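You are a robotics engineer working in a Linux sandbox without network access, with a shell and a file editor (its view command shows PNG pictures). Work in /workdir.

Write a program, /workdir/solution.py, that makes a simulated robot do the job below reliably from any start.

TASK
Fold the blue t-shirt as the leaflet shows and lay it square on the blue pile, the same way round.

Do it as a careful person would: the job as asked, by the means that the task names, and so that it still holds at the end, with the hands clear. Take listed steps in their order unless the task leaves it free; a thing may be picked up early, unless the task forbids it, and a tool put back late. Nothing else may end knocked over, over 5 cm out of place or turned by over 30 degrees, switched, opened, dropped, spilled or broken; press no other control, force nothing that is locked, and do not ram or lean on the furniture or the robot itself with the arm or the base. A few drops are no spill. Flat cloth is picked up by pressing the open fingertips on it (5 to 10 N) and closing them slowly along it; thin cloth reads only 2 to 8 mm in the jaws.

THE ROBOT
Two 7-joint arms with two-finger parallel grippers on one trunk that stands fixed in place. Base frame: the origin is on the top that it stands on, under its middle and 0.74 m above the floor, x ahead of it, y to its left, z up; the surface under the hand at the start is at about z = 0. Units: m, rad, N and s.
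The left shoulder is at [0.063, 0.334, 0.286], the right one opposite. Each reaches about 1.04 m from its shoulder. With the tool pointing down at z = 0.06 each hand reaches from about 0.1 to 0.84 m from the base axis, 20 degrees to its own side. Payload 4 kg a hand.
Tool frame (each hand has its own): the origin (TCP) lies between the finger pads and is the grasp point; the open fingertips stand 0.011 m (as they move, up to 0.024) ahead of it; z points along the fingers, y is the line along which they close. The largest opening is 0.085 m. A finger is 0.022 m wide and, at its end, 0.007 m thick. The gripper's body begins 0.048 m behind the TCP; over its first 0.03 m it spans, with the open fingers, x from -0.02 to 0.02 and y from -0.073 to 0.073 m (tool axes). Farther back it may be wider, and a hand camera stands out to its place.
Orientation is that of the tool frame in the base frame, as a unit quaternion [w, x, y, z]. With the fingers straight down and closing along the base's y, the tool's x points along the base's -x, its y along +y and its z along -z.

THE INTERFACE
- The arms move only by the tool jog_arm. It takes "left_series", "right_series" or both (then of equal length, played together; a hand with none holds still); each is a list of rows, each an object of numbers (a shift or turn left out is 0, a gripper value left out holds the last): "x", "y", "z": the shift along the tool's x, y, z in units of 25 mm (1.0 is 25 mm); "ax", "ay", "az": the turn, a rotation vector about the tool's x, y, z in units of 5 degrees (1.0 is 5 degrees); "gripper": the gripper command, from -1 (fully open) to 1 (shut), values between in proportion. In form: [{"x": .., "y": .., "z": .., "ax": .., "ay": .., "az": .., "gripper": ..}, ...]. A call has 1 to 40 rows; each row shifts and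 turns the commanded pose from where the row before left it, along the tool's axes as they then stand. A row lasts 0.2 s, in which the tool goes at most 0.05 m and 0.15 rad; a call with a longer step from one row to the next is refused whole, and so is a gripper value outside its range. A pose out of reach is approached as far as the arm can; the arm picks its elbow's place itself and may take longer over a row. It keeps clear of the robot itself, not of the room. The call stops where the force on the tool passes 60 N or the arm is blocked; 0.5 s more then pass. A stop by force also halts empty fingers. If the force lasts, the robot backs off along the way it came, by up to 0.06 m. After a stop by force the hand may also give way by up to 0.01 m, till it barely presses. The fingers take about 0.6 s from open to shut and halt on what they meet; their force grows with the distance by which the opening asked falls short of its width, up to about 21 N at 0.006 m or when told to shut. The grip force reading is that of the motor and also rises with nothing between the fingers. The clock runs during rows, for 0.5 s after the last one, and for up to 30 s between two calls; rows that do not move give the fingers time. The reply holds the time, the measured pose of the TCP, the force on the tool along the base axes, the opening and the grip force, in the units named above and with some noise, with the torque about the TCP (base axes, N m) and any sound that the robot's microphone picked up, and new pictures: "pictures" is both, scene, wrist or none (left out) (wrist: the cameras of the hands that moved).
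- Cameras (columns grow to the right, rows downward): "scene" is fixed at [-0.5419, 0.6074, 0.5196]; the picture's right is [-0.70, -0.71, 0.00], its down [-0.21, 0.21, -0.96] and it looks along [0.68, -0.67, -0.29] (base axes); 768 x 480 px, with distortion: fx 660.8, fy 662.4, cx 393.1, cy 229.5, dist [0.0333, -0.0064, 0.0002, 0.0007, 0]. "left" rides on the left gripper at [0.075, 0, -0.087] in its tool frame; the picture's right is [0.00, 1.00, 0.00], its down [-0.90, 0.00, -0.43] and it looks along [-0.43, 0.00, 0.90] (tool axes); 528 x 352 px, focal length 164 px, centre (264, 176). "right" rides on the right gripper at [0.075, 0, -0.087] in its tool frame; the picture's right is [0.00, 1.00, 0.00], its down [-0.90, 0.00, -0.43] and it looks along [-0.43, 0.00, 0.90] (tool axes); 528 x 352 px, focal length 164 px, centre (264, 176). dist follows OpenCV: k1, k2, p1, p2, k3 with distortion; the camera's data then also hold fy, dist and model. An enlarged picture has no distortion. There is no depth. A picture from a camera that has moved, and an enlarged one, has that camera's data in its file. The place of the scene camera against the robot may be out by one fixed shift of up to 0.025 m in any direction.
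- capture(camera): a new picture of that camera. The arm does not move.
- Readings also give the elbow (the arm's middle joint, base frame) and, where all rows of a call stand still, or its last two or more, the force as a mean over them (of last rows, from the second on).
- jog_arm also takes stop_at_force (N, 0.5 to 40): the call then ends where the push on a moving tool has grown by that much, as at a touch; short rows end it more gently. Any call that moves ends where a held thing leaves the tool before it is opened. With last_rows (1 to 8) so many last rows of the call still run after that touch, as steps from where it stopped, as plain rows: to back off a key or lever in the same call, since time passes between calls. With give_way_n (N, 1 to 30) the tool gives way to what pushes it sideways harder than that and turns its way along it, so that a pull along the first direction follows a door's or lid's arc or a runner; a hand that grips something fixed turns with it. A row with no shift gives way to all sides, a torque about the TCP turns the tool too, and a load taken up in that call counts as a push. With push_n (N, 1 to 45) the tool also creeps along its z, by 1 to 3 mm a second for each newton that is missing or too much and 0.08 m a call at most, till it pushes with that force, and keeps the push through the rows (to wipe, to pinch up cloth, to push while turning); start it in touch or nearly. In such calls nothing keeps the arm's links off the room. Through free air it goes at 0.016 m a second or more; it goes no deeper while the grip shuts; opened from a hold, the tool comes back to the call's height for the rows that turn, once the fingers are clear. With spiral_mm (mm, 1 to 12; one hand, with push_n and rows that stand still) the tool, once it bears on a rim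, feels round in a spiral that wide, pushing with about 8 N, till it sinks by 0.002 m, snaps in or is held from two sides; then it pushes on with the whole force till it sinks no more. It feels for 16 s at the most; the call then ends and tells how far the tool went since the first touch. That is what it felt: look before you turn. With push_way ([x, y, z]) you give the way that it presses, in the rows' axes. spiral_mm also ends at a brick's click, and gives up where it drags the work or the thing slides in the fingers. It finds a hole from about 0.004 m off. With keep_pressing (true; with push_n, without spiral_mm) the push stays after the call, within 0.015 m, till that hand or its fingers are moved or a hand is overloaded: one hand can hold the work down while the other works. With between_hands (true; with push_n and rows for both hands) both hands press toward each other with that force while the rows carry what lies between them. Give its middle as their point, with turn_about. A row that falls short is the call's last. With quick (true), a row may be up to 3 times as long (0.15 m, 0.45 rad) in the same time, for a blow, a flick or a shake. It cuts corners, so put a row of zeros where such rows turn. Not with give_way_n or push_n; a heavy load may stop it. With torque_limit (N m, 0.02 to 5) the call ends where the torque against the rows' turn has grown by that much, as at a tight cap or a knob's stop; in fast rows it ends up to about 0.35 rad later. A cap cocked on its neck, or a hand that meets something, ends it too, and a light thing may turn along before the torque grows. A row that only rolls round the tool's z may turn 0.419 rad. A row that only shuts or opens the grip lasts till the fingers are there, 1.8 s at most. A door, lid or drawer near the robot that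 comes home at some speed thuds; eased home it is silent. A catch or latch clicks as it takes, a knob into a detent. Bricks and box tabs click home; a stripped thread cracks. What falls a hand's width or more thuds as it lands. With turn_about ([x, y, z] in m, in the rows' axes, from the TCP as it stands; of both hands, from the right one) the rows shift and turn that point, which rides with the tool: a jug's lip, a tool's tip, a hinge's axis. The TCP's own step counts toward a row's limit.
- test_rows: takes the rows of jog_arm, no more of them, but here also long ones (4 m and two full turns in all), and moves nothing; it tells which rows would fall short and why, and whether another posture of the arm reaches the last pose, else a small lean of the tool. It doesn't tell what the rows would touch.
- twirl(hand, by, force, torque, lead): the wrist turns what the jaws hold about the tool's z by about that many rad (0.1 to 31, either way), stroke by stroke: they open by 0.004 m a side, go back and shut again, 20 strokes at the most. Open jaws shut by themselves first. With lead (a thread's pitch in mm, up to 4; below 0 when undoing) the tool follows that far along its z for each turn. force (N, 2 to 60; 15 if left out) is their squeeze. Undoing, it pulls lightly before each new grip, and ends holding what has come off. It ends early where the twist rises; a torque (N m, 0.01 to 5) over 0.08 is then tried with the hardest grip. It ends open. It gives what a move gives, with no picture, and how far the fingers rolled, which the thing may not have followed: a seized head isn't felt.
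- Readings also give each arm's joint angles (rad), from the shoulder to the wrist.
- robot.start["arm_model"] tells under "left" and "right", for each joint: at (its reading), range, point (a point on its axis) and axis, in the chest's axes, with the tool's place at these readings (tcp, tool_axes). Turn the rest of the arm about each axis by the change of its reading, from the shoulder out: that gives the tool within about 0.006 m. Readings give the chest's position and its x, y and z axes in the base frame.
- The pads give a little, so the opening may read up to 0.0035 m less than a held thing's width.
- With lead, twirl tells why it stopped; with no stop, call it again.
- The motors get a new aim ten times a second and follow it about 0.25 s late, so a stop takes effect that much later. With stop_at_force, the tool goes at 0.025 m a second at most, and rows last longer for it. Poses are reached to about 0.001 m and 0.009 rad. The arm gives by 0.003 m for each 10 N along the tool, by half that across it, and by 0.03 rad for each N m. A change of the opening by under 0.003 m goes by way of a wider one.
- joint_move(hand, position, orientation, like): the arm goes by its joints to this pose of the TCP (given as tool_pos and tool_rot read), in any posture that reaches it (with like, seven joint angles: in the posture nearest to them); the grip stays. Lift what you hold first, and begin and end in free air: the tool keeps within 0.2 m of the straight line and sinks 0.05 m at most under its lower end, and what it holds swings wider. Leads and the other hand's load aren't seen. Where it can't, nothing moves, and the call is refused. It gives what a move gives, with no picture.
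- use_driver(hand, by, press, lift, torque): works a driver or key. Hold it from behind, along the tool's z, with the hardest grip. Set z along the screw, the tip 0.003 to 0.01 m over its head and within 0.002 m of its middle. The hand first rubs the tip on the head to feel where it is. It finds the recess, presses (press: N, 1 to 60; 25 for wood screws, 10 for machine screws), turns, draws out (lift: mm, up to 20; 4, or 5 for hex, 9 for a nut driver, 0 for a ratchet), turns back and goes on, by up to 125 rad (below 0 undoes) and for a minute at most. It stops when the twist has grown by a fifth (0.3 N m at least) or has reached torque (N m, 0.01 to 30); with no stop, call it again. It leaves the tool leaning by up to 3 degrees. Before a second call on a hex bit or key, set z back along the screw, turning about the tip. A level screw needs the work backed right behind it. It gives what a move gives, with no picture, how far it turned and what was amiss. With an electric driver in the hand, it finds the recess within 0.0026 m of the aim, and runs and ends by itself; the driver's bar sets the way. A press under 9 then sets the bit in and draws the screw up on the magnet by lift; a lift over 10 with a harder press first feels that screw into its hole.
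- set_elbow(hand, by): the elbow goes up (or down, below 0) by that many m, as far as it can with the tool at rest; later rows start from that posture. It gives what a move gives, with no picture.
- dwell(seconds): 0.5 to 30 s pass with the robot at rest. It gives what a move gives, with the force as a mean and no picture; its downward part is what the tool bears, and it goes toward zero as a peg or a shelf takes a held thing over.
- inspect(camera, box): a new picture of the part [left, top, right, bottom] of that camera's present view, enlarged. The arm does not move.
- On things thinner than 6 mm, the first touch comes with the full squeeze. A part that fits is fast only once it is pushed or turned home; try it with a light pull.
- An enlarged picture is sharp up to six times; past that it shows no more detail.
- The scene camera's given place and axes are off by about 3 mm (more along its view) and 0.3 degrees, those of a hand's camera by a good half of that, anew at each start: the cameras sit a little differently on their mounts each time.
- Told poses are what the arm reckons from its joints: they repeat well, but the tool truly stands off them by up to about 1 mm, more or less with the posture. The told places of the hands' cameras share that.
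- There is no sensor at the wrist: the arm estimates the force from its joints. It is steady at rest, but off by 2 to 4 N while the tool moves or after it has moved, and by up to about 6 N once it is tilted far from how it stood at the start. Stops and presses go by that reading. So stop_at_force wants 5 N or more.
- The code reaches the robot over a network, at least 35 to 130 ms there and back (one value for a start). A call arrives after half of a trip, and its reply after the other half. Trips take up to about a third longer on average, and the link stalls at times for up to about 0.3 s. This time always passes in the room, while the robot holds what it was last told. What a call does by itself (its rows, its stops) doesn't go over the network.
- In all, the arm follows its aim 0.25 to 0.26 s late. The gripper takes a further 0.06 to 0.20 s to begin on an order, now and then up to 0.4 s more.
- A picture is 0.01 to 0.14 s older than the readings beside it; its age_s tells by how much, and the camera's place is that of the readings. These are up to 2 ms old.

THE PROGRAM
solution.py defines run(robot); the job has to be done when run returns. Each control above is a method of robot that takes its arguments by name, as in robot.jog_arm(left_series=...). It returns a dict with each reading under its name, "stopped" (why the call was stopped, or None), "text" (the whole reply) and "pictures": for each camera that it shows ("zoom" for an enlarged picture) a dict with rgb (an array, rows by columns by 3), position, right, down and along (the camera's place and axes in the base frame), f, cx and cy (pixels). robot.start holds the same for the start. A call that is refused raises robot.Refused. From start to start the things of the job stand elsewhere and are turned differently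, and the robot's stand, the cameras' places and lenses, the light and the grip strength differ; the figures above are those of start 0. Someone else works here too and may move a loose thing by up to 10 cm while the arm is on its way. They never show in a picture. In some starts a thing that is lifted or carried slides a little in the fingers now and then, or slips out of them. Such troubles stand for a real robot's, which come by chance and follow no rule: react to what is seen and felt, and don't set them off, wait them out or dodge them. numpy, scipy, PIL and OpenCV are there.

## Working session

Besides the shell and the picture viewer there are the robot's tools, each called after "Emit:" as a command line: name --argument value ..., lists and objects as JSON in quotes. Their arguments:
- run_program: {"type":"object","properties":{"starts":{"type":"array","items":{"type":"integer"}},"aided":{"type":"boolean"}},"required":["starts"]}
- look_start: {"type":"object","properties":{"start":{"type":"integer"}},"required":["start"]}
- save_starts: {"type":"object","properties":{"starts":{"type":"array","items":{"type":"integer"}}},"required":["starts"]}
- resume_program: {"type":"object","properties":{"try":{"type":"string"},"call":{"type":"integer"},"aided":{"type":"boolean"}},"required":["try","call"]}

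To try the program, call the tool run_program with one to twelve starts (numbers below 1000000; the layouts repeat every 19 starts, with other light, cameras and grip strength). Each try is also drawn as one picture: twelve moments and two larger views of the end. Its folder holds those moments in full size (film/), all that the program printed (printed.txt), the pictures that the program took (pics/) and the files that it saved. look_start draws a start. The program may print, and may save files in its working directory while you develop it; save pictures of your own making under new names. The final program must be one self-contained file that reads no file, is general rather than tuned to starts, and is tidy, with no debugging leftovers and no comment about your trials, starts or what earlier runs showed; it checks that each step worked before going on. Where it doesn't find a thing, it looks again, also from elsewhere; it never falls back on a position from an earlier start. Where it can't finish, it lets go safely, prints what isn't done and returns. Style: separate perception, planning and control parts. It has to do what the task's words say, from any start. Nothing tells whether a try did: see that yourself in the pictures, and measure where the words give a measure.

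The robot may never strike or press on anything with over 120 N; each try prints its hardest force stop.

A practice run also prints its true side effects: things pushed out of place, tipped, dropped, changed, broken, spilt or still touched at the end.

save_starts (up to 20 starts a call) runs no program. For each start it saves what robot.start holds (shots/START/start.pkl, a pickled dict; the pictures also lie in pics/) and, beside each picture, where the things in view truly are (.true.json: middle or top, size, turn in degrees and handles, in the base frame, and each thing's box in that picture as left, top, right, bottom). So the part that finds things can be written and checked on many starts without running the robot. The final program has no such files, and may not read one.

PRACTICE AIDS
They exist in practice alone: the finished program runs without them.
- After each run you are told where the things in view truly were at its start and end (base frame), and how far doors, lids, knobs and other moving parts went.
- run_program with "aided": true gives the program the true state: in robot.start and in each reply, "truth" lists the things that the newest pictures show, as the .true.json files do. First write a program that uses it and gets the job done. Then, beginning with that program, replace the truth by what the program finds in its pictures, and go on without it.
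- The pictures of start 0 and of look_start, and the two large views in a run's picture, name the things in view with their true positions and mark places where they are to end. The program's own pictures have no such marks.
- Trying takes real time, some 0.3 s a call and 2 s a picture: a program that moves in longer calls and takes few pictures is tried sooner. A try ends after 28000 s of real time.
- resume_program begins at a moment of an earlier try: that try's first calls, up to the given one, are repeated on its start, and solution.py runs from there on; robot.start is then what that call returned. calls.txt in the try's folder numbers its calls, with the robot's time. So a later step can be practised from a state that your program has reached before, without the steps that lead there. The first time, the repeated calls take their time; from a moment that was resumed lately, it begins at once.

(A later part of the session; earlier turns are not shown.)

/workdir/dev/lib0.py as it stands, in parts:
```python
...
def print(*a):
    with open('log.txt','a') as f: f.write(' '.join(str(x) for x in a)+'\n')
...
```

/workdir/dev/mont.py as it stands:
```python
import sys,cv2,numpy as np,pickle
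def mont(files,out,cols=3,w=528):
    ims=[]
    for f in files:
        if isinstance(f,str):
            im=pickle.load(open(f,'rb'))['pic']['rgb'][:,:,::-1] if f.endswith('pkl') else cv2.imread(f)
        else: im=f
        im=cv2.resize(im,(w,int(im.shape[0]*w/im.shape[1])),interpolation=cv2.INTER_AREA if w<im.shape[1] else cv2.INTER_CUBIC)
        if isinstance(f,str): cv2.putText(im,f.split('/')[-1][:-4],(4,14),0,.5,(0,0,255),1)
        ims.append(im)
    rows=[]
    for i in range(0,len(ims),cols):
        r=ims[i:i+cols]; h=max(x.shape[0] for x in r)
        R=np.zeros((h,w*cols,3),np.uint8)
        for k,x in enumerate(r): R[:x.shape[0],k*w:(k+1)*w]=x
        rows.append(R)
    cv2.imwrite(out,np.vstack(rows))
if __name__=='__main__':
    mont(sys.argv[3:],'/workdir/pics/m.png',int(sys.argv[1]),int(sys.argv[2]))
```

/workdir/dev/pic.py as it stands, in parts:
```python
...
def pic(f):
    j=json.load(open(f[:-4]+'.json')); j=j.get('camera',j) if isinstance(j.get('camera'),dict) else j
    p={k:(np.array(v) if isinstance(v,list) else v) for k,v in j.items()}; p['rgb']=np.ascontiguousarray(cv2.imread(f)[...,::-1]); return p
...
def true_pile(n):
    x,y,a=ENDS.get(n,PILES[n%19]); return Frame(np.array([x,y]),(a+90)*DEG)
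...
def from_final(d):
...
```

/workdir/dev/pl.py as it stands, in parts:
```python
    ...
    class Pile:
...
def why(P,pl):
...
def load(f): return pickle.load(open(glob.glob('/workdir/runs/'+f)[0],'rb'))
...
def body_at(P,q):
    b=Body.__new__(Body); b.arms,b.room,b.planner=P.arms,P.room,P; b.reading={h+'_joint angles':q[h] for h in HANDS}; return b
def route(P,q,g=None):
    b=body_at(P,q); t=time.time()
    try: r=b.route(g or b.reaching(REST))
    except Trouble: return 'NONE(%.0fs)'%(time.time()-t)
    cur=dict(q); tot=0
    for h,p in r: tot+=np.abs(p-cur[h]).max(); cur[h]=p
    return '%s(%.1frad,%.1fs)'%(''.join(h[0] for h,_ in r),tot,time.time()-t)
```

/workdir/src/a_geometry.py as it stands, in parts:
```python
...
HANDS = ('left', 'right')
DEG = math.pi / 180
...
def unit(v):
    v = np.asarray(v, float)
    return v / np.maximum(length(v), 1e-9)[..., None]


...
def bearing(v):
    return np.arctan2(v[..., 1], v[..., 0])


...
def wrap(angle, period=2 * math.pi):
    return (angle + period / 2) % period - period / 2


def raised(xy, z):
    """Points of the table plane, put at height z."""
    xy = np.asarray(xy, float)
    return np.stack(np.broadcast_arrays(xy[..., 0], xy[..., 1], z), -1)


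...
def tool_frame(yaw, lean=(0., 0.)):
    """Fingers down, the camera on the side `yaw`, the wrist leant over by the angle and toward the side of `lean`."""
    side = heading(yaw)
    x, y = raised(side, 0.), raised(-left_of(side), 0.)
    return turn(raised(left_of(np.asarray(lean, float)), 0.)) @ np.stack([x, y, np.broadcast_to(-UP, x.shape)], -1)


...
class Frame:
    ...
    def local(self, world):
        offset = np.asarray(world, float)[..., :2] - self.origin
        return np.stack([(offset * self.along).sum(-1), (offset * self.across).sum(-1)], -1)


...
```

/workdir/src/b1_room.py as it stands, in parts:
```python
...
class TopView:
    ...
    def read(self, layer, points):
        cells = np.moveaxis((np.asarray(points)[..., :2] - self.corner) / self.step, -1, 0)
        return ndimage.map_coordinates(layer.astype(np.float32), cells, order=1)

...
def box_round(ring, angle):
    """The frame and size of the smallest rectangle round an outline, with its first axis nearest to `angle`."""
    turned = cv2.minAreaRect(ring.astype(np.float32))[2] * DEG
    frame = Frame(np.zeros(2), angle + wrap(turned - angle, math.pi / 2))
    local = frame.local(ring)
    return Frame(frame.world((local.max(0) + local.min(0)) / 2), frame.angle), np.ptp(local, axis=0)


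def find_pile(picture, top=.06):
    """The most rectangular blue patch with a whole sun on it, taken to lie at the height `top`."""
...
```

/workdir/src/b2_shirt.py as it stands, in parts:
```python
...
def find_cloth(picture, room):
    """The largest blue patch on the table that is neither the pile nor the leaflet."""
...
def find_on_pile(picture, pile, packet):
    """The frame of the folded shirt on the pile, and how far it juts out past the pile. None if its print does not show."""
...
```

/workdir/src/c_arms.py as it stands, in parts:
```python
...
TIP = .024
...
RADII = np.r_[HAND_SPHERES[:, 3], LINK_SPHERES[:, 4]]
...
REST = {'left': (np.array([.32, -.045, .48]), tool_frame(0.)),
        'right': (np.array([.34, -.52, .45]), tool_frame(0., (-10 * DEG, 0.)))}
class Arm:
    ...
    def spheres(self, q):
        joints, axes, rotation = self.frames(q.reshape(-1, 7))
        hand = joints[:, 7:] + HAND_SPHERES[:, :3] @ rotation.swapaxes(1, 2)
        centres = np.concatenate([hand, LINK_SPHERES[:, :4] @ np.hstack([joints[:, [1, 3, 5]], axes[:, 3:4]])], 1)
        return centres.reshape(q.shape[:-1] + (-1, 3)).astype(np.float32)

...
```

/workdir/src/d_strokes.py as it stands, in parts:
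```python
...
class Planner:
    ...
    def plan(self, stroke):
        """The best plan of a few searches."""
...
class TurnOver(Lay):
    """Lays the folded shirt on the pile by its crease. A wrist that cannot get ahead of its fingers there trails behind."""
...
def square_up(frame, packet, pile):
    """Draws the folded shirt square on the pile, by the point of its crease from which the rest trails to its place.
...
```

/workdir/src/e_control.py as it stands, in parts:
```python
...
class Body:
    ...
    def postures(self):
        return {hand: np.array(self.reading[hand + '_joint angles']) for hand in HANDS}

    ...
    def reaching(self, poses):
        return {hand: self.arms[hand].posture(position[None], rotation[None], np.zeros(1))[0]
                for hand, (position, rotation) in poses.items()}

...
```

View /workdir/pics/m.png

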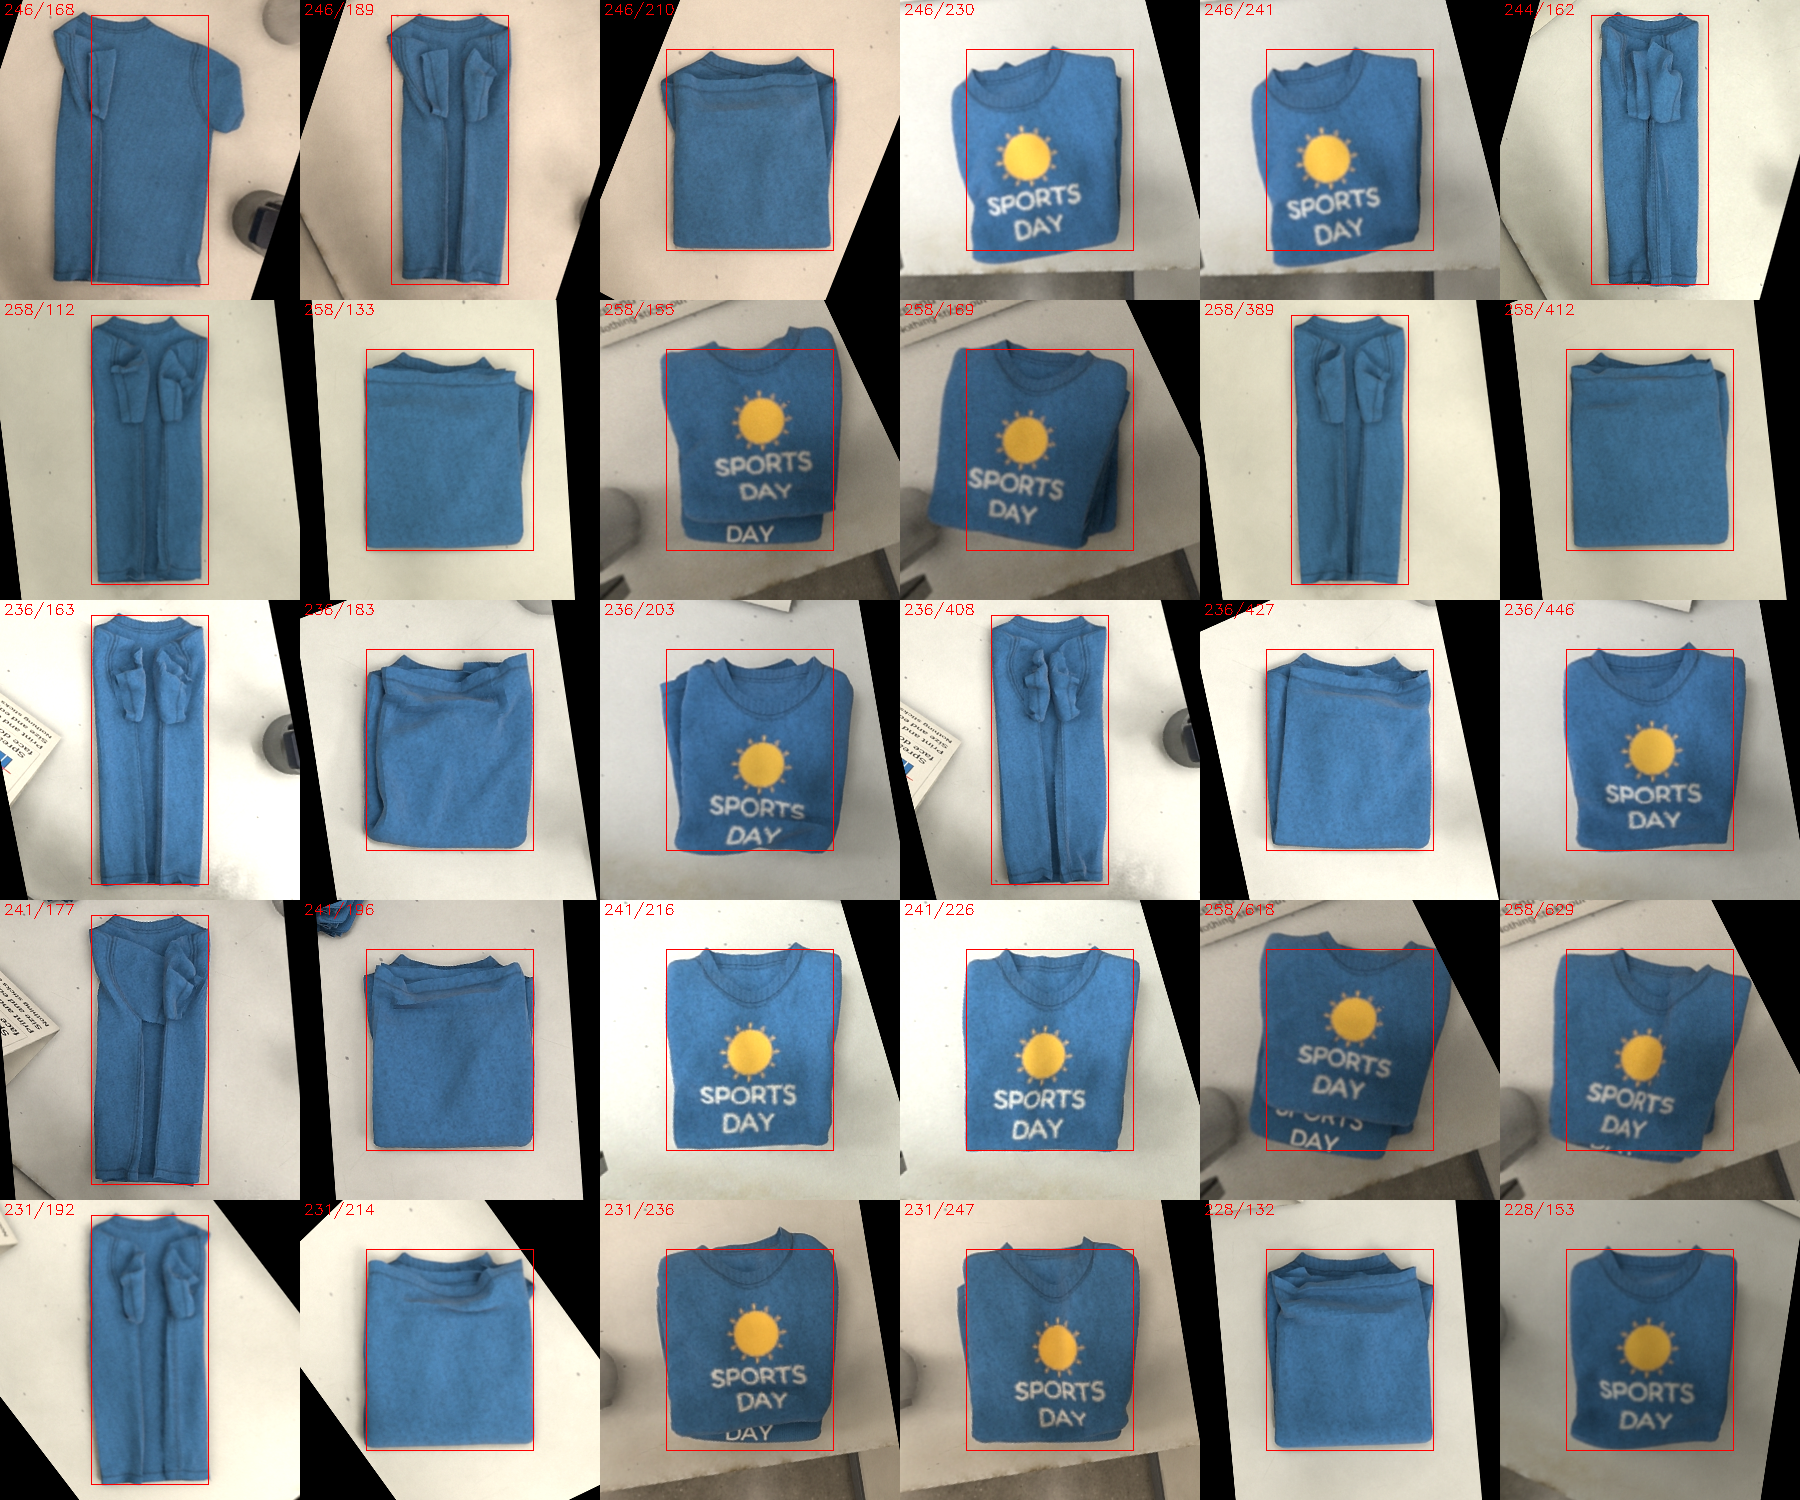

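```bash
cd /workdir; ls runs/038_start258/pics | grep png | sed -n 48,66p | tr '\n' ' '; echo; sed -n 122,160p runs/038_start258/calls.txt | tr '\n' ';'; echo; ls runs/038_start258/film; cat > dev/t31.py <<'E'
exec(open('/workdir/dev/pl.py').read()); exec(open('/workdir/dev/pic.py').read())
def log(*a):
    if a[0]=='ONPILE': print(*[np.round(x,3).tolist() if isinstance(x,(np.ndarray,float)) else x for x in a])
for a in sys.argv[1:]:
    d,t,p0,p1=a.split(':'); P,place=from_final(d); g=lambda k:pic('runs/%s/pics/%03d_zoom.png'%(d,int(k)))
    pile=P.room.pile=find_pile(g(p0),P.room.pile.top); T=true_pile(int(d[-3:])); print(d,'pile err',T.local(pile.frame.origin),wrap(pile.frame.angle-T.angle)/DEG,'top',pile.top,pile.size)
    c=find_cloth(g(t),P.room); packet=Pile(*box_round(c.outline,place.angle),0.)
    def show(pl):
        print(type(pl.stroke).__name__,'%.0f'%pl.price,pl.mode,pl.settings,why(P,pl))
        for h in pl.pinches:
            for i in (1,-3): p,R=pl.poses[h][i]; tip=p+TIP*R[:,2]; print('  ',h,i,pile.frame.local(tip),'z %.3f'%tip[2],'lean',(np.degrees(np.arcsin(-R[:2,2]@np.array([pile.frame.along,pile.frame.across]).T))).round(),'cam %.0f'%(wrap(bearing(R[:,0])-pile.frame.angle)/DEG))
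    show(P.plan(TurnOver(packet,pile,c.edge)))
    fr,j=find_on_pile(g(p1),pile,packet); s=square_up(fr,packet,pile)
    if s: show(P.plan(s))
E
python dev/t31.py 038_start258:133:135:155 > /tmp/a.txt & python dev/t31.py 038_start246:210:212:230 038_start231:214:216:236; wait; cat /tmp/a.txt
```

```text
286_left.png 287_right.png 303_left.png 304_zoom.png 309_left.png 310_right.png 326_left.png 327_zoom.png 333_right.png 334_left.png 351_left.png 352_zoom.png 357_left.png 358_right.png 370_left.png 371_zoom.png 375_left.png 376_right.png 388_left.png 
122 386.8 s jog_arm;123 388.9 s jog_arm;124 391.2 s jog_arm;125 393.3 s jog_arm;126 398.9 s joint_move;127 405.1 s joint_move;128 406.2 s joint_move;129 406.2 s inspect;130 415.1 s joint_move;131 418.8 s joint_move;132 420.0 s jog_arm;133 421.4 s jog_arm;134 423.3 s jog_arm;135 425.0 s jog_arm;136 427.1 s jog_arm;137 428.2 s jog_arm;138 430.6 s jog_arm;139 435.5 s joint_move;140 439.6 s joint_move;141 439.6 s inspect;142 440.4 s jog_arm;143 443.2 s joint_move;144 444.4 s jog_arm;145 444.4 s capture;146 444.5 s capture;147 447.3 s joint_move;148 447.4 s inspect;149 455.0 s joint_move;150 461.4 s joint_move;151 462.5 s jog_arm;152 464.0 s jog_arm;153 466.5 s jog_arm;154 468.3 s jog_arm;155 469.2 s jog_arm;156 471.1 s jog_arm;157 472.4 s jog_arm;158 473.8 s jog_arm;159 477.9 s joint_move;160 484.3 s joint_move;
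00_0s.png
01_107s.png
02_138s.png
03_203s.png
04_262s.png
05_387s.png
06_492s.png
07_688s.png
08_854s.png
09_1186s.png
10_1390s.png
11_1564s.png
038_start246 pile err [-0.003  0.002] 1.6437530517578074 top 0.060623135295619524 [0.212 0.174]
TurnOver 15 [0 0 1] [-0.    -0.001 -1.148 -1.    -0.002 -0.029  0.035 -0.475  0.611] l:far0.983@20 arms19@1
   left 1 [0.196 0.515] z 0.003 lean [-2.  5.] cam 154
   left -3 [-0.08   0.064] z 0.096 lean [28. 37.] cam 97
   right 1 [0.31  0.464] z 0.003 lean [5. 2.] cam -24
   right -3 [-0.094 -0.063] z 0.073 lean [-35.  -0.] cam -90
ONPILE [-0.0, 0.007] 8 beyond [[0.013, 0.02], [0.018, -0.003]] sun 1.249
Drag 4 [1 1 0] [] 
   right 1 [-0.081 -0.065] z 0.068 lean [-4. -1.] cam -82
   right -3 [-0.096 -0.061] z 0.077 lean [-40.  -5.] cam -88
038_start231 pile err [-0.    -0.001] 0.6070785522460815 top 0.05802686199498453 [0.217 0.179]
TurnOver 70 [0 0 0] [-0.044  0.    -1.115 -1.     0.08  -0.016  0.028 -0.794  0.54 ] l:trunk17@21 l:q4 0.08@1 l:far0.984@20 arms19@1
   left 1 [0.084 0.656] z 0.003 lean [-4.  7.] cam 145
   left -3 [-0.026  0.064] z 0.106 lean [48. 35.] cam 106
   right 1 [0.197 0.602] z 0.005 lean [17. -7.] cam 145
   right -3 [-0.049 -0.064] z 0.071 lean [-31.  -2.] cam 81
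ONPILE [0.025, 0.005] 2 beyond [[0.029, 0.016], [-0.004, 0.011]] sun 1.19
Drag 4 [1 1 0] [] 
   right 1 [-0.063 -0.026] z 0.065 lean [-4. -0.] cam -88
   right -3 [-0.094 -0.027] z 0.073 lean [-40.  -2.] cam -89
038_start258 pile err [-0.002 -0.001] 1.4287338256835882 top 0.05459452251266101 [0.217 0.18 ]
TurnOver 57 [0 1 1] [-0.035 -0.    -1.834 -1.    -0.01   0.016  0.029 -0.709  0.611] l:trunk17@21 l:far0.984@20 r:pile20@20 arms19@1
   left 1 [0.031 0.537] z 0.005 lean [-14.   1.] cam 12
   left -3 [-0.038  0.064] z 0.099 lean [39. 40.] cam -72
   right 1 [0.151 0.57 ] z 0.004 lean [11.  7.] cam 14
   right -3 [-0.058 -0.063] z 0.067 lean [-35.  -0.] cam -91
ONPILE [0.04, -0.006] 3 beyond [[0.032, 0.01], [-0.002, 0.017]] sun 1.234
Drag 16 [1 1 0] [] r:q4 0.06@2
   right 1 [-0.05   0.004] z 0.063 lean [-4. -6.] cam -87
   right -3 [-0.095  0.015] z 0.070 lean [-40.  -2.] cam -89
```

```bash
cd /workdir && sed -n 1,245p src/c_arms.py
```

```text
# ======================================================================================================================
# Planning: the arms and the room
# ======================================================================================================================

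TIP = .024
FINGER_WIDTH, FINGER_THICKNESS = .022, .007
# Spheres that cover a hand and its wrist: x, y, z in the tool frame, and the radius.
HAND_SPHERES = np.array([
    (0, 0, .005, .018), (0, .025, -.03, .022), (0, -.025, -.03, .022), (0, .048, -.068, .022), (0, -.048, -.068, .022),
    (0, 0, -.11, .045), (.08, 0, -.102, .025), (-.035, 0, -.106, .027), (.058, .026, -.156, .024),
    (.058, -.026, -.156, .024), (0, 0, -.16, .04), (0, 0, -.21, .04), (0, 0, -.26, .045), (0, 0, -.31, .058)])
# Spheres that cover an arm: their shares of the shoulder, the elbow and the wrist, the offset along the elbow's axis, the radius.
LINK_SPHERES = np.array([
    (.6, .4, 0, 0, .053), (.5, .5, 0, 0, .05), (.38, .62, 0, 0, .05), (.26, .74, 0, 0, .053), (.14, .86, 0, 0, .06),
    (0, 1, 0, .033, .057), (0, 1, 0, -.033, .057), (0, .84, .16, 0, .061), (0, .7, .3, 0, .055), (0, .56, .44, 0, .05),
    (0, .42, .58, 0, .047), (0, .28, .72, 0, .046), (0, .14, .86, 0, .048)])
RADII = np.r_[HAND_SPHERES[:, 3], LINK_SPHERES[:, 4]]
# The robot picks its elbow's place itself, so the links may stray this far from their planned places.
STRAY = np.r_[np.zeros(len(HAND_SPHERES)), .025 * LINK_SPHERES[:, 1]]
# Nearer than this to a joint's stop, the robot swings its elbow away.
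JOINT_MARGINS = np.array([.35, .15, .35, .08, .35, .1, .35])
COLUMNS = np.array([(.06, .33), (.06, -.33)])
# The robot's fixed parts as capsules (end, end, radius): the mast with its foot, bracket and head, and the arms' columns.
TRUNK = [((0, 0, 0), (0, 0, .09), .053), ((.045, 0, .1), (-.12, 0, .1), .035), ((-.005, 0, .13), (-.26, 0, .8), .037),
         ((-.12, 0, .8), (-.27, 0, .8), .07), *[((x, y, 0), (x, y, .2), .05) for x, y in COLUMNS.tolist()],
         *[((x, y, .25), (x, y, .295), .072) for x, y in COLUMNS.tolist()]]
# Where the hands wait. From there the left camera overlooks the table in front of the robot.
REST = {'left': (np.array([.32, -.045, .48]), tool_frame(0.)),
        'right': (np.array([.34, -.52, .45]), tool_frame(0., (-10 * DEG, 0.)))}


class Arm:
    """Kinematics of one arm, for whole batches of postures."""

    def __init__(self, model, chest, chest_axes):
        chest_axes = np.array(chest_axes)
        self.at = np.array(model['at'])
        self.low, self.high = np.array(model['range']).T
        points = np.array(chest) + np.array(model['point'] + [model['tcp']]) @ chest_axes
        self.base, self.links = points[0], np.diff(points, axis=0)
        self.axes = unit(np.array(model['axis']) @ chest_axes)
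        self.tool = Rotation.from_matrix((np.array(model['tool_axes']) @ chest_axes).T).as_matrix()
        self.skews = np.array([np.cross(np.eye(3), axis) for axis in self.axes])
        joints, axes, self.upright_tool = (part[0] for part in self.frames(np.zeros((1, 7))))
        self.signs = np.sign(axes.sum(1))
        self.shoulder = raised(self.base, joints[1, 2])
        self.upper, self.fore, self.hand = np.diff(joints[[1, 3, 5, 7], 2])

    def frames(self, q):
        """The joints' places followed by the TCP, the joints' axes, and the tool's rotation."""
        change = (q - self.at)[:, :, None, None]
        turns = np.eye(3) + np.sin(change) * self.skews + (1 - np.cos(change)) * (self.skews @ self.skews)
        joints, axes = np.empty((len(q), 8, 3)), np.empty((len(q), 7, 3))
        joints[:, 0], rotation = self.base, np.eye(3)
        for i in range(7):
            rotation = rotation @ turns[:, i]
            axes[:, i] = rotation @ self.axes[i]
            joints[:, i + 1] = joints[:, i] + rotation @ self.links[i]
        return joints, axes, rotation @ self.tool

    def pose(self, q):
        joints, _, rotation = self.frames(q[None])
        return joints[0, 7], rotation[0]

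    def step(self, q, position, rotation):
        """The least joint motion toward a pose, as the robot itself takes it."""
        joints, axes, now = self.frames(q)
        spin = rotation @ now.swapaxes(1, 2)
        spin = (spin - spin.swapaxes(1, 2))[:, [2, 0, 1], [1, 2, 0]] / 2
        error = np.concatenate([position - joints[:, 7], .3 * spin], 1)
        jacobian = np.concatenate([np.cross(axes, joints[:, 7:] - joints[:, :7]), .3 * axes], 2)
        weights = np.linalg.solve(jacobian.swapaxes(1, 2) @ jacobian + 2e-4 * np.eye(6), error[..., None])
        change = (jacobian @ weights)[..., 0]
        return q + change / np.maximum(np.abs(change).max(1, keepdims=True) / .5, 1)

    def stretch(self, position, rotation):
        """The distance from the shoulder to the wrist, as a share of the straight arm."""
        return length(position - self.hand * rotation[..., 2] - self.shoulder) / (self.upper + self.fore)

    def within_reach(self, position, rotation):
        """The pose's position, drawn toward the shoulder where the arm is too short for it."""
        line = position - self.hand * rotation[..., 2] - self.shoulder
        return position - line * np.maximum(1 - .992 / self.stretch(position, rotation), 0)[..., None]

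    def posture(self, position, rotation, swivel):
        """Joint angles for poses, with the elbow swung by `swivel` from its highest place."""
        position = self.within_reach(position, rotation)
        line = position - self.hand * rotation[..., 2] - self.shoulder
        reach, line = length(line)[:, None], unit(line)
        side = unit(np.cross(UP, line))
        out = np.cos(swivel)[:, None] * np.cross(line, side) + np.sin(swivel)[:, None] * side
        foot = (reach ** 2 + self.upper ** 2 - self.fore ** 2) / (2 * reach)
        upper = foot * line + np.sqrt(np.maximum(self.upper ** 2 - foot ** 2, 1e-6)) * out
        fore = unit(reach * line - upper)
        upper = unit(upper)
        hinge = unit(np.cross(upper, fore))
        upper_frame = np.stack([np.cross(hinge, upper), hinge, upper], -1)
        fore_frame = np.stack([np.cross(hinge, fore), hinge, fore], -1)
        q = np.column_stack([*self.ball_angles(upper_frame, 2), np.arccos((upper * fore).sum(1)),
                             *self.ball_angles(fore_frame.swapaxes(1, 2) @ rotation @ self.upright_tool.T, 0)])
        q = q * self.signs
        for _ in range(2):
            q = self.step(q, position, rotation)
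        return q

    @staticmethod
    def ball_angles(rotation, small):
        """The z-y-z angles of rotations, on the branch that keeps the angle numbered `small` away from its stops."""
        first, last = bearing(rotation[:, :, 2]), bearing(rotation[:, 2] * (-1, 1, 1))
        angles = np.array([first, np.arccos(np.clip(rotation[:, 2, 2], -1, 1)), last])
        other = np.array([wrap(first + math.pi), -angles[1], wrap(last + math.pi)])
        return np.where(np.abs(angles[small]) > 2.4, other, angles)

    def spheres(self, q):
        joints, axes, rotation = self.frames(q.reshape(-1, 7))
        hand = joints[:, 7:] + HAND_SPHERES[:, :3] @ rotation.swapaxes(1, 2)
        centres = np.concatenate([hand, LINK_SPHERES[:, :4] @ np.hstack([joints[:, [1, 3, 5]], axes[:, 3:4]])], 1)
        return centres.reshape(q.shape[:-1] + (-1, 3)).astype(np.float32)

    def room_in_joints(self, q):
        return np.minimum(q - self.low, self.high - q)


def between(first, second):
    """The least gap between the spheres of two arms."""
    squares = (first ** 2).sum(-1)[..., None] + (second ** 2).sum(-1)[..., None, :] - 2 * first @ second.swapaxes(-1, -2)
    return (np.sqrt(np.maximum(squares, 0)) - (RADII[:, None] + RADII).astype(np.float32)).min((-1, -2))


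@dataclass
class Room:
    """What stands round the work. A wall is its outward normal and its distance from the origin."""
    walls: list = field(default_factory=list)
    leaflet: Frame = None
    pile: Pile = None

    def distances(self, points):
        """The distance of the points from each obstacle, with the obstacles along the first axis."""
        points = np.atleast_2d(points)
        x, y, z = (np.ascontiguousarray(points[..., k]) for k in range(3))
        found = []
        for start, end, radius in TRUNK:
            dx, dy, dz = x - start[0], y - start[1], z - start[2]
            run, rise = end[0] - start[0], end[2] - start[2]
            share = np.clip((dx * run + dz * rise) / (run ** 2 + rise ** 2), 0, 1)
            found.append(np.sqrt((dx - share * run) ** 2 + dy ** 2 + (dz - share * rise) ** 2) - radius)
        found = [np.min(found, 0)] + [offset - x * normal[0] - y * normal[1] for normal, offset in self.walls]
        if self.leaflet:
            depth, width, height = LEAFLET_SIZE
            back, side = np.moveaxis(self.leaflet.local(points), -1, 0)
            front = z * math.sin(LEAFLET_LEAN) - back * math.cos(LEAFLET_LEAN)
            found.append(outside(np.maximum(front, back - depth), np.abs(side) - width / 2, z - height))
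        if self.pile:
            found.append(self.pile.distance(points))
        return np.array(found)

    def free_table(self, points):
        """How far points of the table are from what stands on it, and from where it may end by the robot's feet."""
        normal = self.walls[0][0]
        return np.min([self.distances(raised(points, .02)).min(0), points @ normal - (COLUMNS @ normal).min() + .04,
                       points[..., 0] + .02], 0)

    def gaps(self, centres):
        """The least gap between an arm's spheres and each obstacle, the table last."""
        gaps = self.distances(centres) - RADII
        gaps[1:] -= STRAY
        if self.pile:
            gaps[-1, ..., 0] += .015
        table = centres[..., 1:, 2] - RADII[1:] + .012
        return np.concatenate([gaps.min(-1), table.min(-1)[None]])


class Roadmap:
    """Free postures of one arm, to be joined by straight lines of its joints. The first is its start, the second its goal."""

    def __init__(self, arm, room, known, count, clearance, random):
        def moved(postures, shifts, turns):
            joints, _, rotation = arm.frames(postures)
            position, rotation = joints[:, 7] + shifts, turn(turns) @ rotation
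            postures = postures + random.normal(0, .8 * length(turns)[:, None], postures.shape)
            for _ in range(3):
                postures = arm.step(postures, arm.within_reach(position, rotation), rotation)
            return postures

        self.arm, self.room, self.clearance = arm, room, clearance
        first, second = known[random.integers(len(known), size=(2, 8 * count))]
        share = random.uniform(-1, .8, (len(first), 1)) + random.normal(0, .2, first.shape)
        spread = random.uniform(.03, .2, (len(first), 1))
        scattered = moved(first + np.clip(share, 0, 1) * (second - first), spread * random.normal(.7 * UP, 1, (len(first), 3)),
                          1.5 * spread * random.normal(0, 1, (len(first), 3)))
        lifted = [moved(known[:2], lift * UP, np.zeros((2, 3))) for lift in (.07, .16, .3)]
        vias = np.clip(np.vstack([known[2:], *lifted, scattered]), arm.low + JOINT_MARGINS, arm.high - JOINT_MARGINS)
        self.postures = np.vstack([known[:2], vias[(self.gaps(arm.spheres(vias)) > clearance).all(0)][:count]])
        self.centres = arm.spheres(self.postures)
        self.costs = length((self.postures[:, None] - self.postures) * (1, 1, 1, 1, 1, 1, .6))
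        self.costs += .5 * (self.costs > 0)
        self.lines_from = functools.cache(lambda number: self.lines(number, slice(None), 8))

    def gaps(self, centres):
        return np.concatenate([self.room.gaps(centres), [centres[..., 0, 2] - .08]])

    def stays_clear(self, gaps):
        """Whether gaps along lines stay wide, or at least about as wide as at the lines' ends."""
        return gaps.min(-1) >= np.minimum(gaps[..., [0, -1]].min(-1) - .003, .85 * self.clearance)

    def lines(self, first, others, count):
        """The arm's spheres along the lines from one posture to others, and which of the lines stay clear of the room."""
        centres = self.arm.spheres(np.linspace(self.postures[first], self.postures[others], count, axis=-2))
        return centres, self.stays_clear(self.gaps(centres)).all(0)

    def passable(self, lines, other_arm):
        centres, clear = lines
        return clear & self.stays_clear(between(centres, other_arm))


def find_route(maps):
    """Moves of one arm at a time that take both from their starts to their goals; None if none are found soon.

    A narrow place is easier to find from within, so the search is tried from both ends.
    """
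    def search(start, goal):
        queue, ways = [(0., 0., start, None, None)], {}
        while queue and goal not in ways and len(ways) < 120:
            _, cost, state, before, k = heapq.heappop(queue)
            if state in ways or before and not maps[k].passable(maps[k].lines(before[k], state[k], 50),
                                                                maps[1 - k].centres[state[1 - k]]):
                continue
            ways[state] = ways.get(before, []) + [state]
            for k, own in enumerate(maps):
                for number in np.flatnonzero(own.passable(own.lines_from(state[k]), maps[1 - k].centres[state[1 - k]])):
                    after = (state[0], number) if k else (number, state[1])
                    spent = cost + own.costs[state[k], number] + closeness[after]
                    if after not in ways and spent < np.inf:
                        ahead = maps[0].costs[after[0], goal[0]] + maps[1].costs[after[1], goal[1]]
                        heapq.heappush(queue, (spent + 1.5 * ahead, spent, after, state, k))
        return ways.get(goal, [])

    apart = between(maps[0].centres[:, None], maps[1].centres)
    closeness = np.where(apart < min(.04, apart[0, 0], apart[1, 1]), np.inf, np.maximum(.05 - apart, 0) / .015)
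    closeness[0, 0] = closeness[1, 1] = 0
    way = search((0, 0), (1, 1)) or search((1, 1), (0, 0))[::-1]
    return [(hand, own.postures[number]) for before, after in zip(way, way[1:])
            for hand, own, old, number in zip(HANDS, maps, before, after) if number != old] or None
```

```bash
cd /workdir && for r in 037_start117 ; do awk '/PLAN TurnOver/{f=1} f' runs/$r/log.txt | grep -v "plan \|KEEP\|] dev" | cut -c1-190 | tail -42; done; python - <<'E'
exec(open('/workdir/dev/pl.py').read())
print([(d[-3:],int(d.split('start')[1])%19,round(1000*load(d[5:]+'/*room.pkl')['state'][-1])) for d in sorted(glob.glob('runs/03[678]_*')) if glob.glob(d+'/*room.pkl')])
E
```

```text
[186 t443 r3856] PLAN TurnOver cost 60.6 strain 0.19 [0.0, 0.0, 1.0] [-0.047, 0.0, -0.783, -1.0, 0.044, -0.005, 0.028, -0.811, 0.611] [[7, 40, 71], [5, 15, 35]]
[186 t443 r3856] travel ['l', 'r']
[187 t457 r3875]   . joi l [0.238, 0.009, 0.141] F[1, 0, 0] g85.2 r [0.06, -0.504, 0.33] F[0, 0, 0] g84.8
[188 t463 r3885]   . joi l [0.238, 0.009, 0.141] F[1, 0, -2] g85.2 r [0.323, -0.108, 0.142] F[-1, -2, 0] g84.8
[189 t464 r3888]   . jog l [0.254, 0.014, 0.08] F[1, 0, -1] g39.2 r [0.334, -0.097, 0.08] F[1, 0, 1] g39.2
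[191 t464 r3890] hover agree 0.951 0.965 -0.003
[193 t464 r3892] hover agree 0.994 0.974 -0.003
[194 t466 r3901]   . jog l [0.256, 0.008, 0.029] F[0, 1, 8] g39.6 r [0.333, -0.095, 0.029] F[0, -2, 9] g39.6
[195 t468 r3951]   . jog l [0.244, -0.002, 0.032] F[2, 2, 10] g9.2 r [0.321, -0.102, 0.031] F[5, 0, 13] g10.0
[196 t470 r3998]   . jog l [0.242, 0.0, 0.041] F[0, 0, -1] g6.4 r [0.32, -0.104, 0.04] F[0, 0, 1] g7.2
[196 t470 r3998] GRIP [0.006, 0.007]
[197 t474 r4081]   . jog l [0.286, -0.322, 0.294] F[-1, -2, -3] g6.0 r [0.311, -0.462, 0.296] F[1, 2, 0] g7.2
[198 t478 r4153]   . jog l [0.157, -0.5, 0.162] F[1, -3, -2] g6.0 r [0.111, -0.636, 0.142] F[1, 3, 3] g6.8
[199 t480 r4202]   . jog l [0.061, -0.488, 0.117] F[-2, -4, -2] g6.0 r [-0.003, -0.618, 0.095] F[2, 4, 4] g7.2
[202 t482 r4272]   . jog l [0.06, -0.489, 0.115] F[1, 0, 1] g39.6 r [-0.002, -0.615, 0.095] F[0, -1, 1] g40.0
[203 t484 r4290]   . jog l [0.124, -0.438, 0.162] F[0, 1, 1] g39.6 r [-0.08, -0.61, 0.187] F[0, 0, 0] g40.0
[203 t484 r4291] travel ['r', 'l', 'l']
[204 t489 r4299]   . joi l [0.125, -0.438, 0.161] F[1, 1, 0] g39.6 r [0.06, -0.504, 0.33] F[-1, -1, 0] g40.0
[205 t494 r4308]   . joi l [0.358, -0.02, 0.475] F[1, -1, -1] g39.6 r [0.06, -0.504, 0.33] F[-1, -1, 1] g40.0
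[206 t495 r4310]   . joi l [0.32, -0.045, 0.48] F[1, 0, -2] g39.6 r [0.06, -0.504, 0.33] F[0, -1, 1] g40.0
[208 t495 r4312] ONPILE [0.041, 0.016] 2 beyond [[0.039, 0.03], [-0.004, -0.001]] sun 1.104
[208 t495 r4313] PLAN Drag cost 1.5 strain 0.07 [1.0, 1.0, 0.0] [] [[0, 0, 0], [4, 32, 40]]
[208 t495 r4313] travel ['r', 'l']
[209 t498 r4317]   . joi l [0.32, -0.045, 0.48] F[0, -1, -1] g39.6 r [0.003, -0.586, 0.208] F[0, -1, 0] g40.0
[210 t499 r4320]   . jog l [0.32, -0.045, 0.48] F[0, -1, -1] g39.6 r [-0.009, -0.584, 0.148] F[1, -1, 1] g34.0
[212 t501 r4334]   . jog l [0.32, -0.045, 0.48] F[0, -1, -1] g39.6 r [-0.006, -0.584, 0.094] F[0, 0, 3] g34.0
[213 t503 r4377]   . jog l [0.32, -0.045, 0.48] F[0, 0, -1] g39.6 r [0.007, -0.586, 0.096] F[-2, -1, 3] g6.4
[214 t510 r4564]   . jog l [0.32, -0.045, 0.48] F[0, 0, 0] g39.6 r [0.006, -0.585, 0.108] F[0, -1, 0] g4.4
[214 t510 r4564] GRIP [0.004]
[215 t512 r4621]   . jog l [0.32, -0.045, 0.48] F[0, 0, 0] g39.6 r [-0.053, -0.591, 0.096] F[0, 0, 1] g4.0
[217 t513 r4643]   . jog l [0.32, -0.045, 0.48] F[0, 0, -1] g39.6 r [-0.053, -0.59, 0.096] F[0, -1, 0] g40.0
[218 t515 r4647]   . jog l [0.32, -0.045, 0.48] F[1, 0, 0] g39.6 r [-0.131, -0.586, 0.183] F[1, 0, 0] g40.0
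[218 t515 r4647] travel ['r', 'l']
[219 t519 r4655]   . joi l [0.32, -0.045, 0.48] F[0, 0, -1] g39.6 r [0.06, -0.504, 0.33] F[-2, -2, 0] g40.0
[221 t519 r4658] ONPILE [0.004, 0.001] -1 beyond [[0.017, 0.019], [0.0, 0.017]] sun 1.148
[221 t519 r4658] DONE
[221 t519 r4658] travel ['r', 'l']
[222 t522 r4664]   . joi l [0.32, -0.045, 0.48] F[1, 0, -1] g39.6 r [0.34, -0.52, 0.45] F[0, -2, 0] g40.0
[223 t524 r4666]   . jog l [0.32, -0.045, 0.48] F[1, 0, -1] g85.2 r [0.34, -0.52, 0.45] F[0, -2, 1] g85.2
[223 t524 r4666] END
[('100', 5, 59), ('102', 7, 58), ('104', 9, 57), ('105', 10, 53), ('108', 13, 54), ('109', 14, 57), ('113', 18, 57), ('239', 11, 61), ('t95', 0, 57), ('t96', 1, 57), ('t98', 3, 56), ('t99', 4, 55), ('115', 1, 59), ('116', 2, 59), ('117', 3, 62), ('119', 5, 62), ('120', 6, 57), ('121', 7, 61), ('123', 9, 59), ('124', 10, 59), ('127', 13, 59), ('128', 14, 59), ('129', 15, 55), ('131', 17, 56), ('231', 3, 58), ('238', 10, 58), ('246', 18, 61), ('258', 11, 55)]
```

```bash
cd /workdir && cat > dev/t32.py <<'E'
exec(open('/workdir/dev/pl.py').read()); exec(open('/workdir/dev/pic.py').read())
for a in sys.argv[1:]:
    d,t,p0,p1=a.split(':'); P,place=from_final(d); g=lambda k:pic('runs/%s/pics/%03d_zoom.png'%(d,int(k)))
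    pile=P.room.pile=find_pile(g(p0),P.room.pile.top)
    c=find_cloth(g(t),P.room); packet=Pile(*box_round(c.outline,place.angle),0.)
    fr,j=find_on_pile(g(p1),pile,packet); pl=P.plan(square_up(fr,packet,pile)); arm=P.arms['right']
    b=body_at(P,{h:np.zeros(7) for h in HANDS}); m=pile.frame.origin; o=unit(m-arm.shoulder[:2])
    over=b.reaching(dict(REST,right=(raised(m-.06*o,.33),tool_frame(bearing(o)))))
    print('over',over['right']); print(pl.postures['right']); print(arm.low,arm.high)
    for q0,q1 in ((over,{h:pl.postures[h][0] for h in HANDS}),({h:pl.postures[h][-1] for h in HANDS},over)):
        cur=q0['right']
        for h,q in body_at(P,q0).route(q1):
            print(h,q)
            if h=='right':
                S=arm.spheres(np.linspace(cur,q,9)); print(np.c_[pile.frame.local(S[:,0]),(S[...,2]-RADII).min(1)].T); cur=q
E
python dev/t32.py 038_start258:133:135:155; ls runs/038_start258/pics | grep "^1[5-7].*png" | tr '\n' ' '; python - <<'E'
import cv2,numpy as np
r='/workdir/runs/038_start258/pics/'
import glob
fs=[f for f in sorted(glob.glob(r+'*.png')) if 155<=int(f[len(r):][:3])<=169]
cv2.imwrite('/workdir/pics/m.png',np.hstack([cv2.resize(cv2.imread(f),(660,440)) for f in fs])*1.4)
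E
```

```text
over [-1.462 -0.364  0.005  2.061  0.002  1.444  0.005]
[[ 2.623 -0.12  -1.651  2.232 -0.205  1.016  0.312]
 [ 2.035 -0.447 -2.123  2.469 -0.712  0.678  0.896]
 [ 1.981 -0.411 -2.109  2.474 -0.697  0.696  0.945]
 [ 1.469 -0.487 -2.211  2.455 -0.787  0.895  1.416]
 [ 1.123 -0.629 -2.28   2.394 -0.795  1.088  1.699]
 [ 0.935 -0.736 -2.331  2.336 -0.78   1.204  1.829]
 [ 0.889 -0.683 -2.276  2.225 -0.656  1.317  1.766]
 [ 0.873 -0.591 -2.219  2.071 -0.536  1.495  1.665]]
[-3.054 -2.199 -3.054  0.035 -3.054 -2.042 -3.054] [3.054 2.199 3.054 2.531 3.054 2.042 3.054]
right [ 1.472 -0.541 -1.088  2.099 -0.368  1.39   0.585]
[[-0.024  0.047  0.073  0.045 -0.03  -0.128 -0.22  -0.278 -0.283]
 [ 0.055  0.118  0.209  0.301  0.364  0.378  0.337  0.251  0.145]
 [ 0.307  0.308  0.306  0.302  0.295  0.285  0.272  0.257  0.24 ]]
right [ 2.623 -0.12  -1.651  2.232 -0.205  1.016  0.312]
[[-0.283 -0.272 -0.255 -0.233 -0.207 -0.176 -0.14  -0.101 -0.059]
 [ 0.145  0.116  0.087  0.061  0.037  0.017  0.002 -0.006 -0.008]
 [ 0.24   0.229  0.219  0.21   0.201  0.194  0.187  0.182  0.178]]
left [ 0.962  0.401  0.     0.791 -0.     1.95  -0.962]
right [-0.039 -0.452 -0.556  1.969 -0.011  1.529  1.134]
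[[-0.186 -0.244 -0.275 -0.275 -0.248 -0.196 -0.13  -0.058  0.008]
 [ 0.015  0.076  0.149  0.225  0.293  0.343  0.368  0.364  0.331]
 [ 0.153  0.167  0.187  0.212  0.239  0.267  0.293  0.316  0.335]]
right [-1.462 -0.364  0.005  2.061  0.002  1.444  0.005]
[[ 0.008  0.037  0.058  0.069  0.069  0.059  0.039  0.011 -0.024]
 [ 0.331  0.301  0.264  0.224  0.182  0.142  0.106  0.076  0.055]
 [ 0.335  0.333  0.331  0.328  0.325  0.321  0.317  0.312  0.307]]
left [ 0.962  0.401  0.001  0.791 -0.001  1.95  -0.961]
155_zoom.png 169_zoom.png 173_left.png 174_right.png 176_zoom.png [ WARN:0@0.026] global loadsave.cpp:1063 imwrite_ Unsupported depth image for selected encoder is fallbacked to CV_8U.
```

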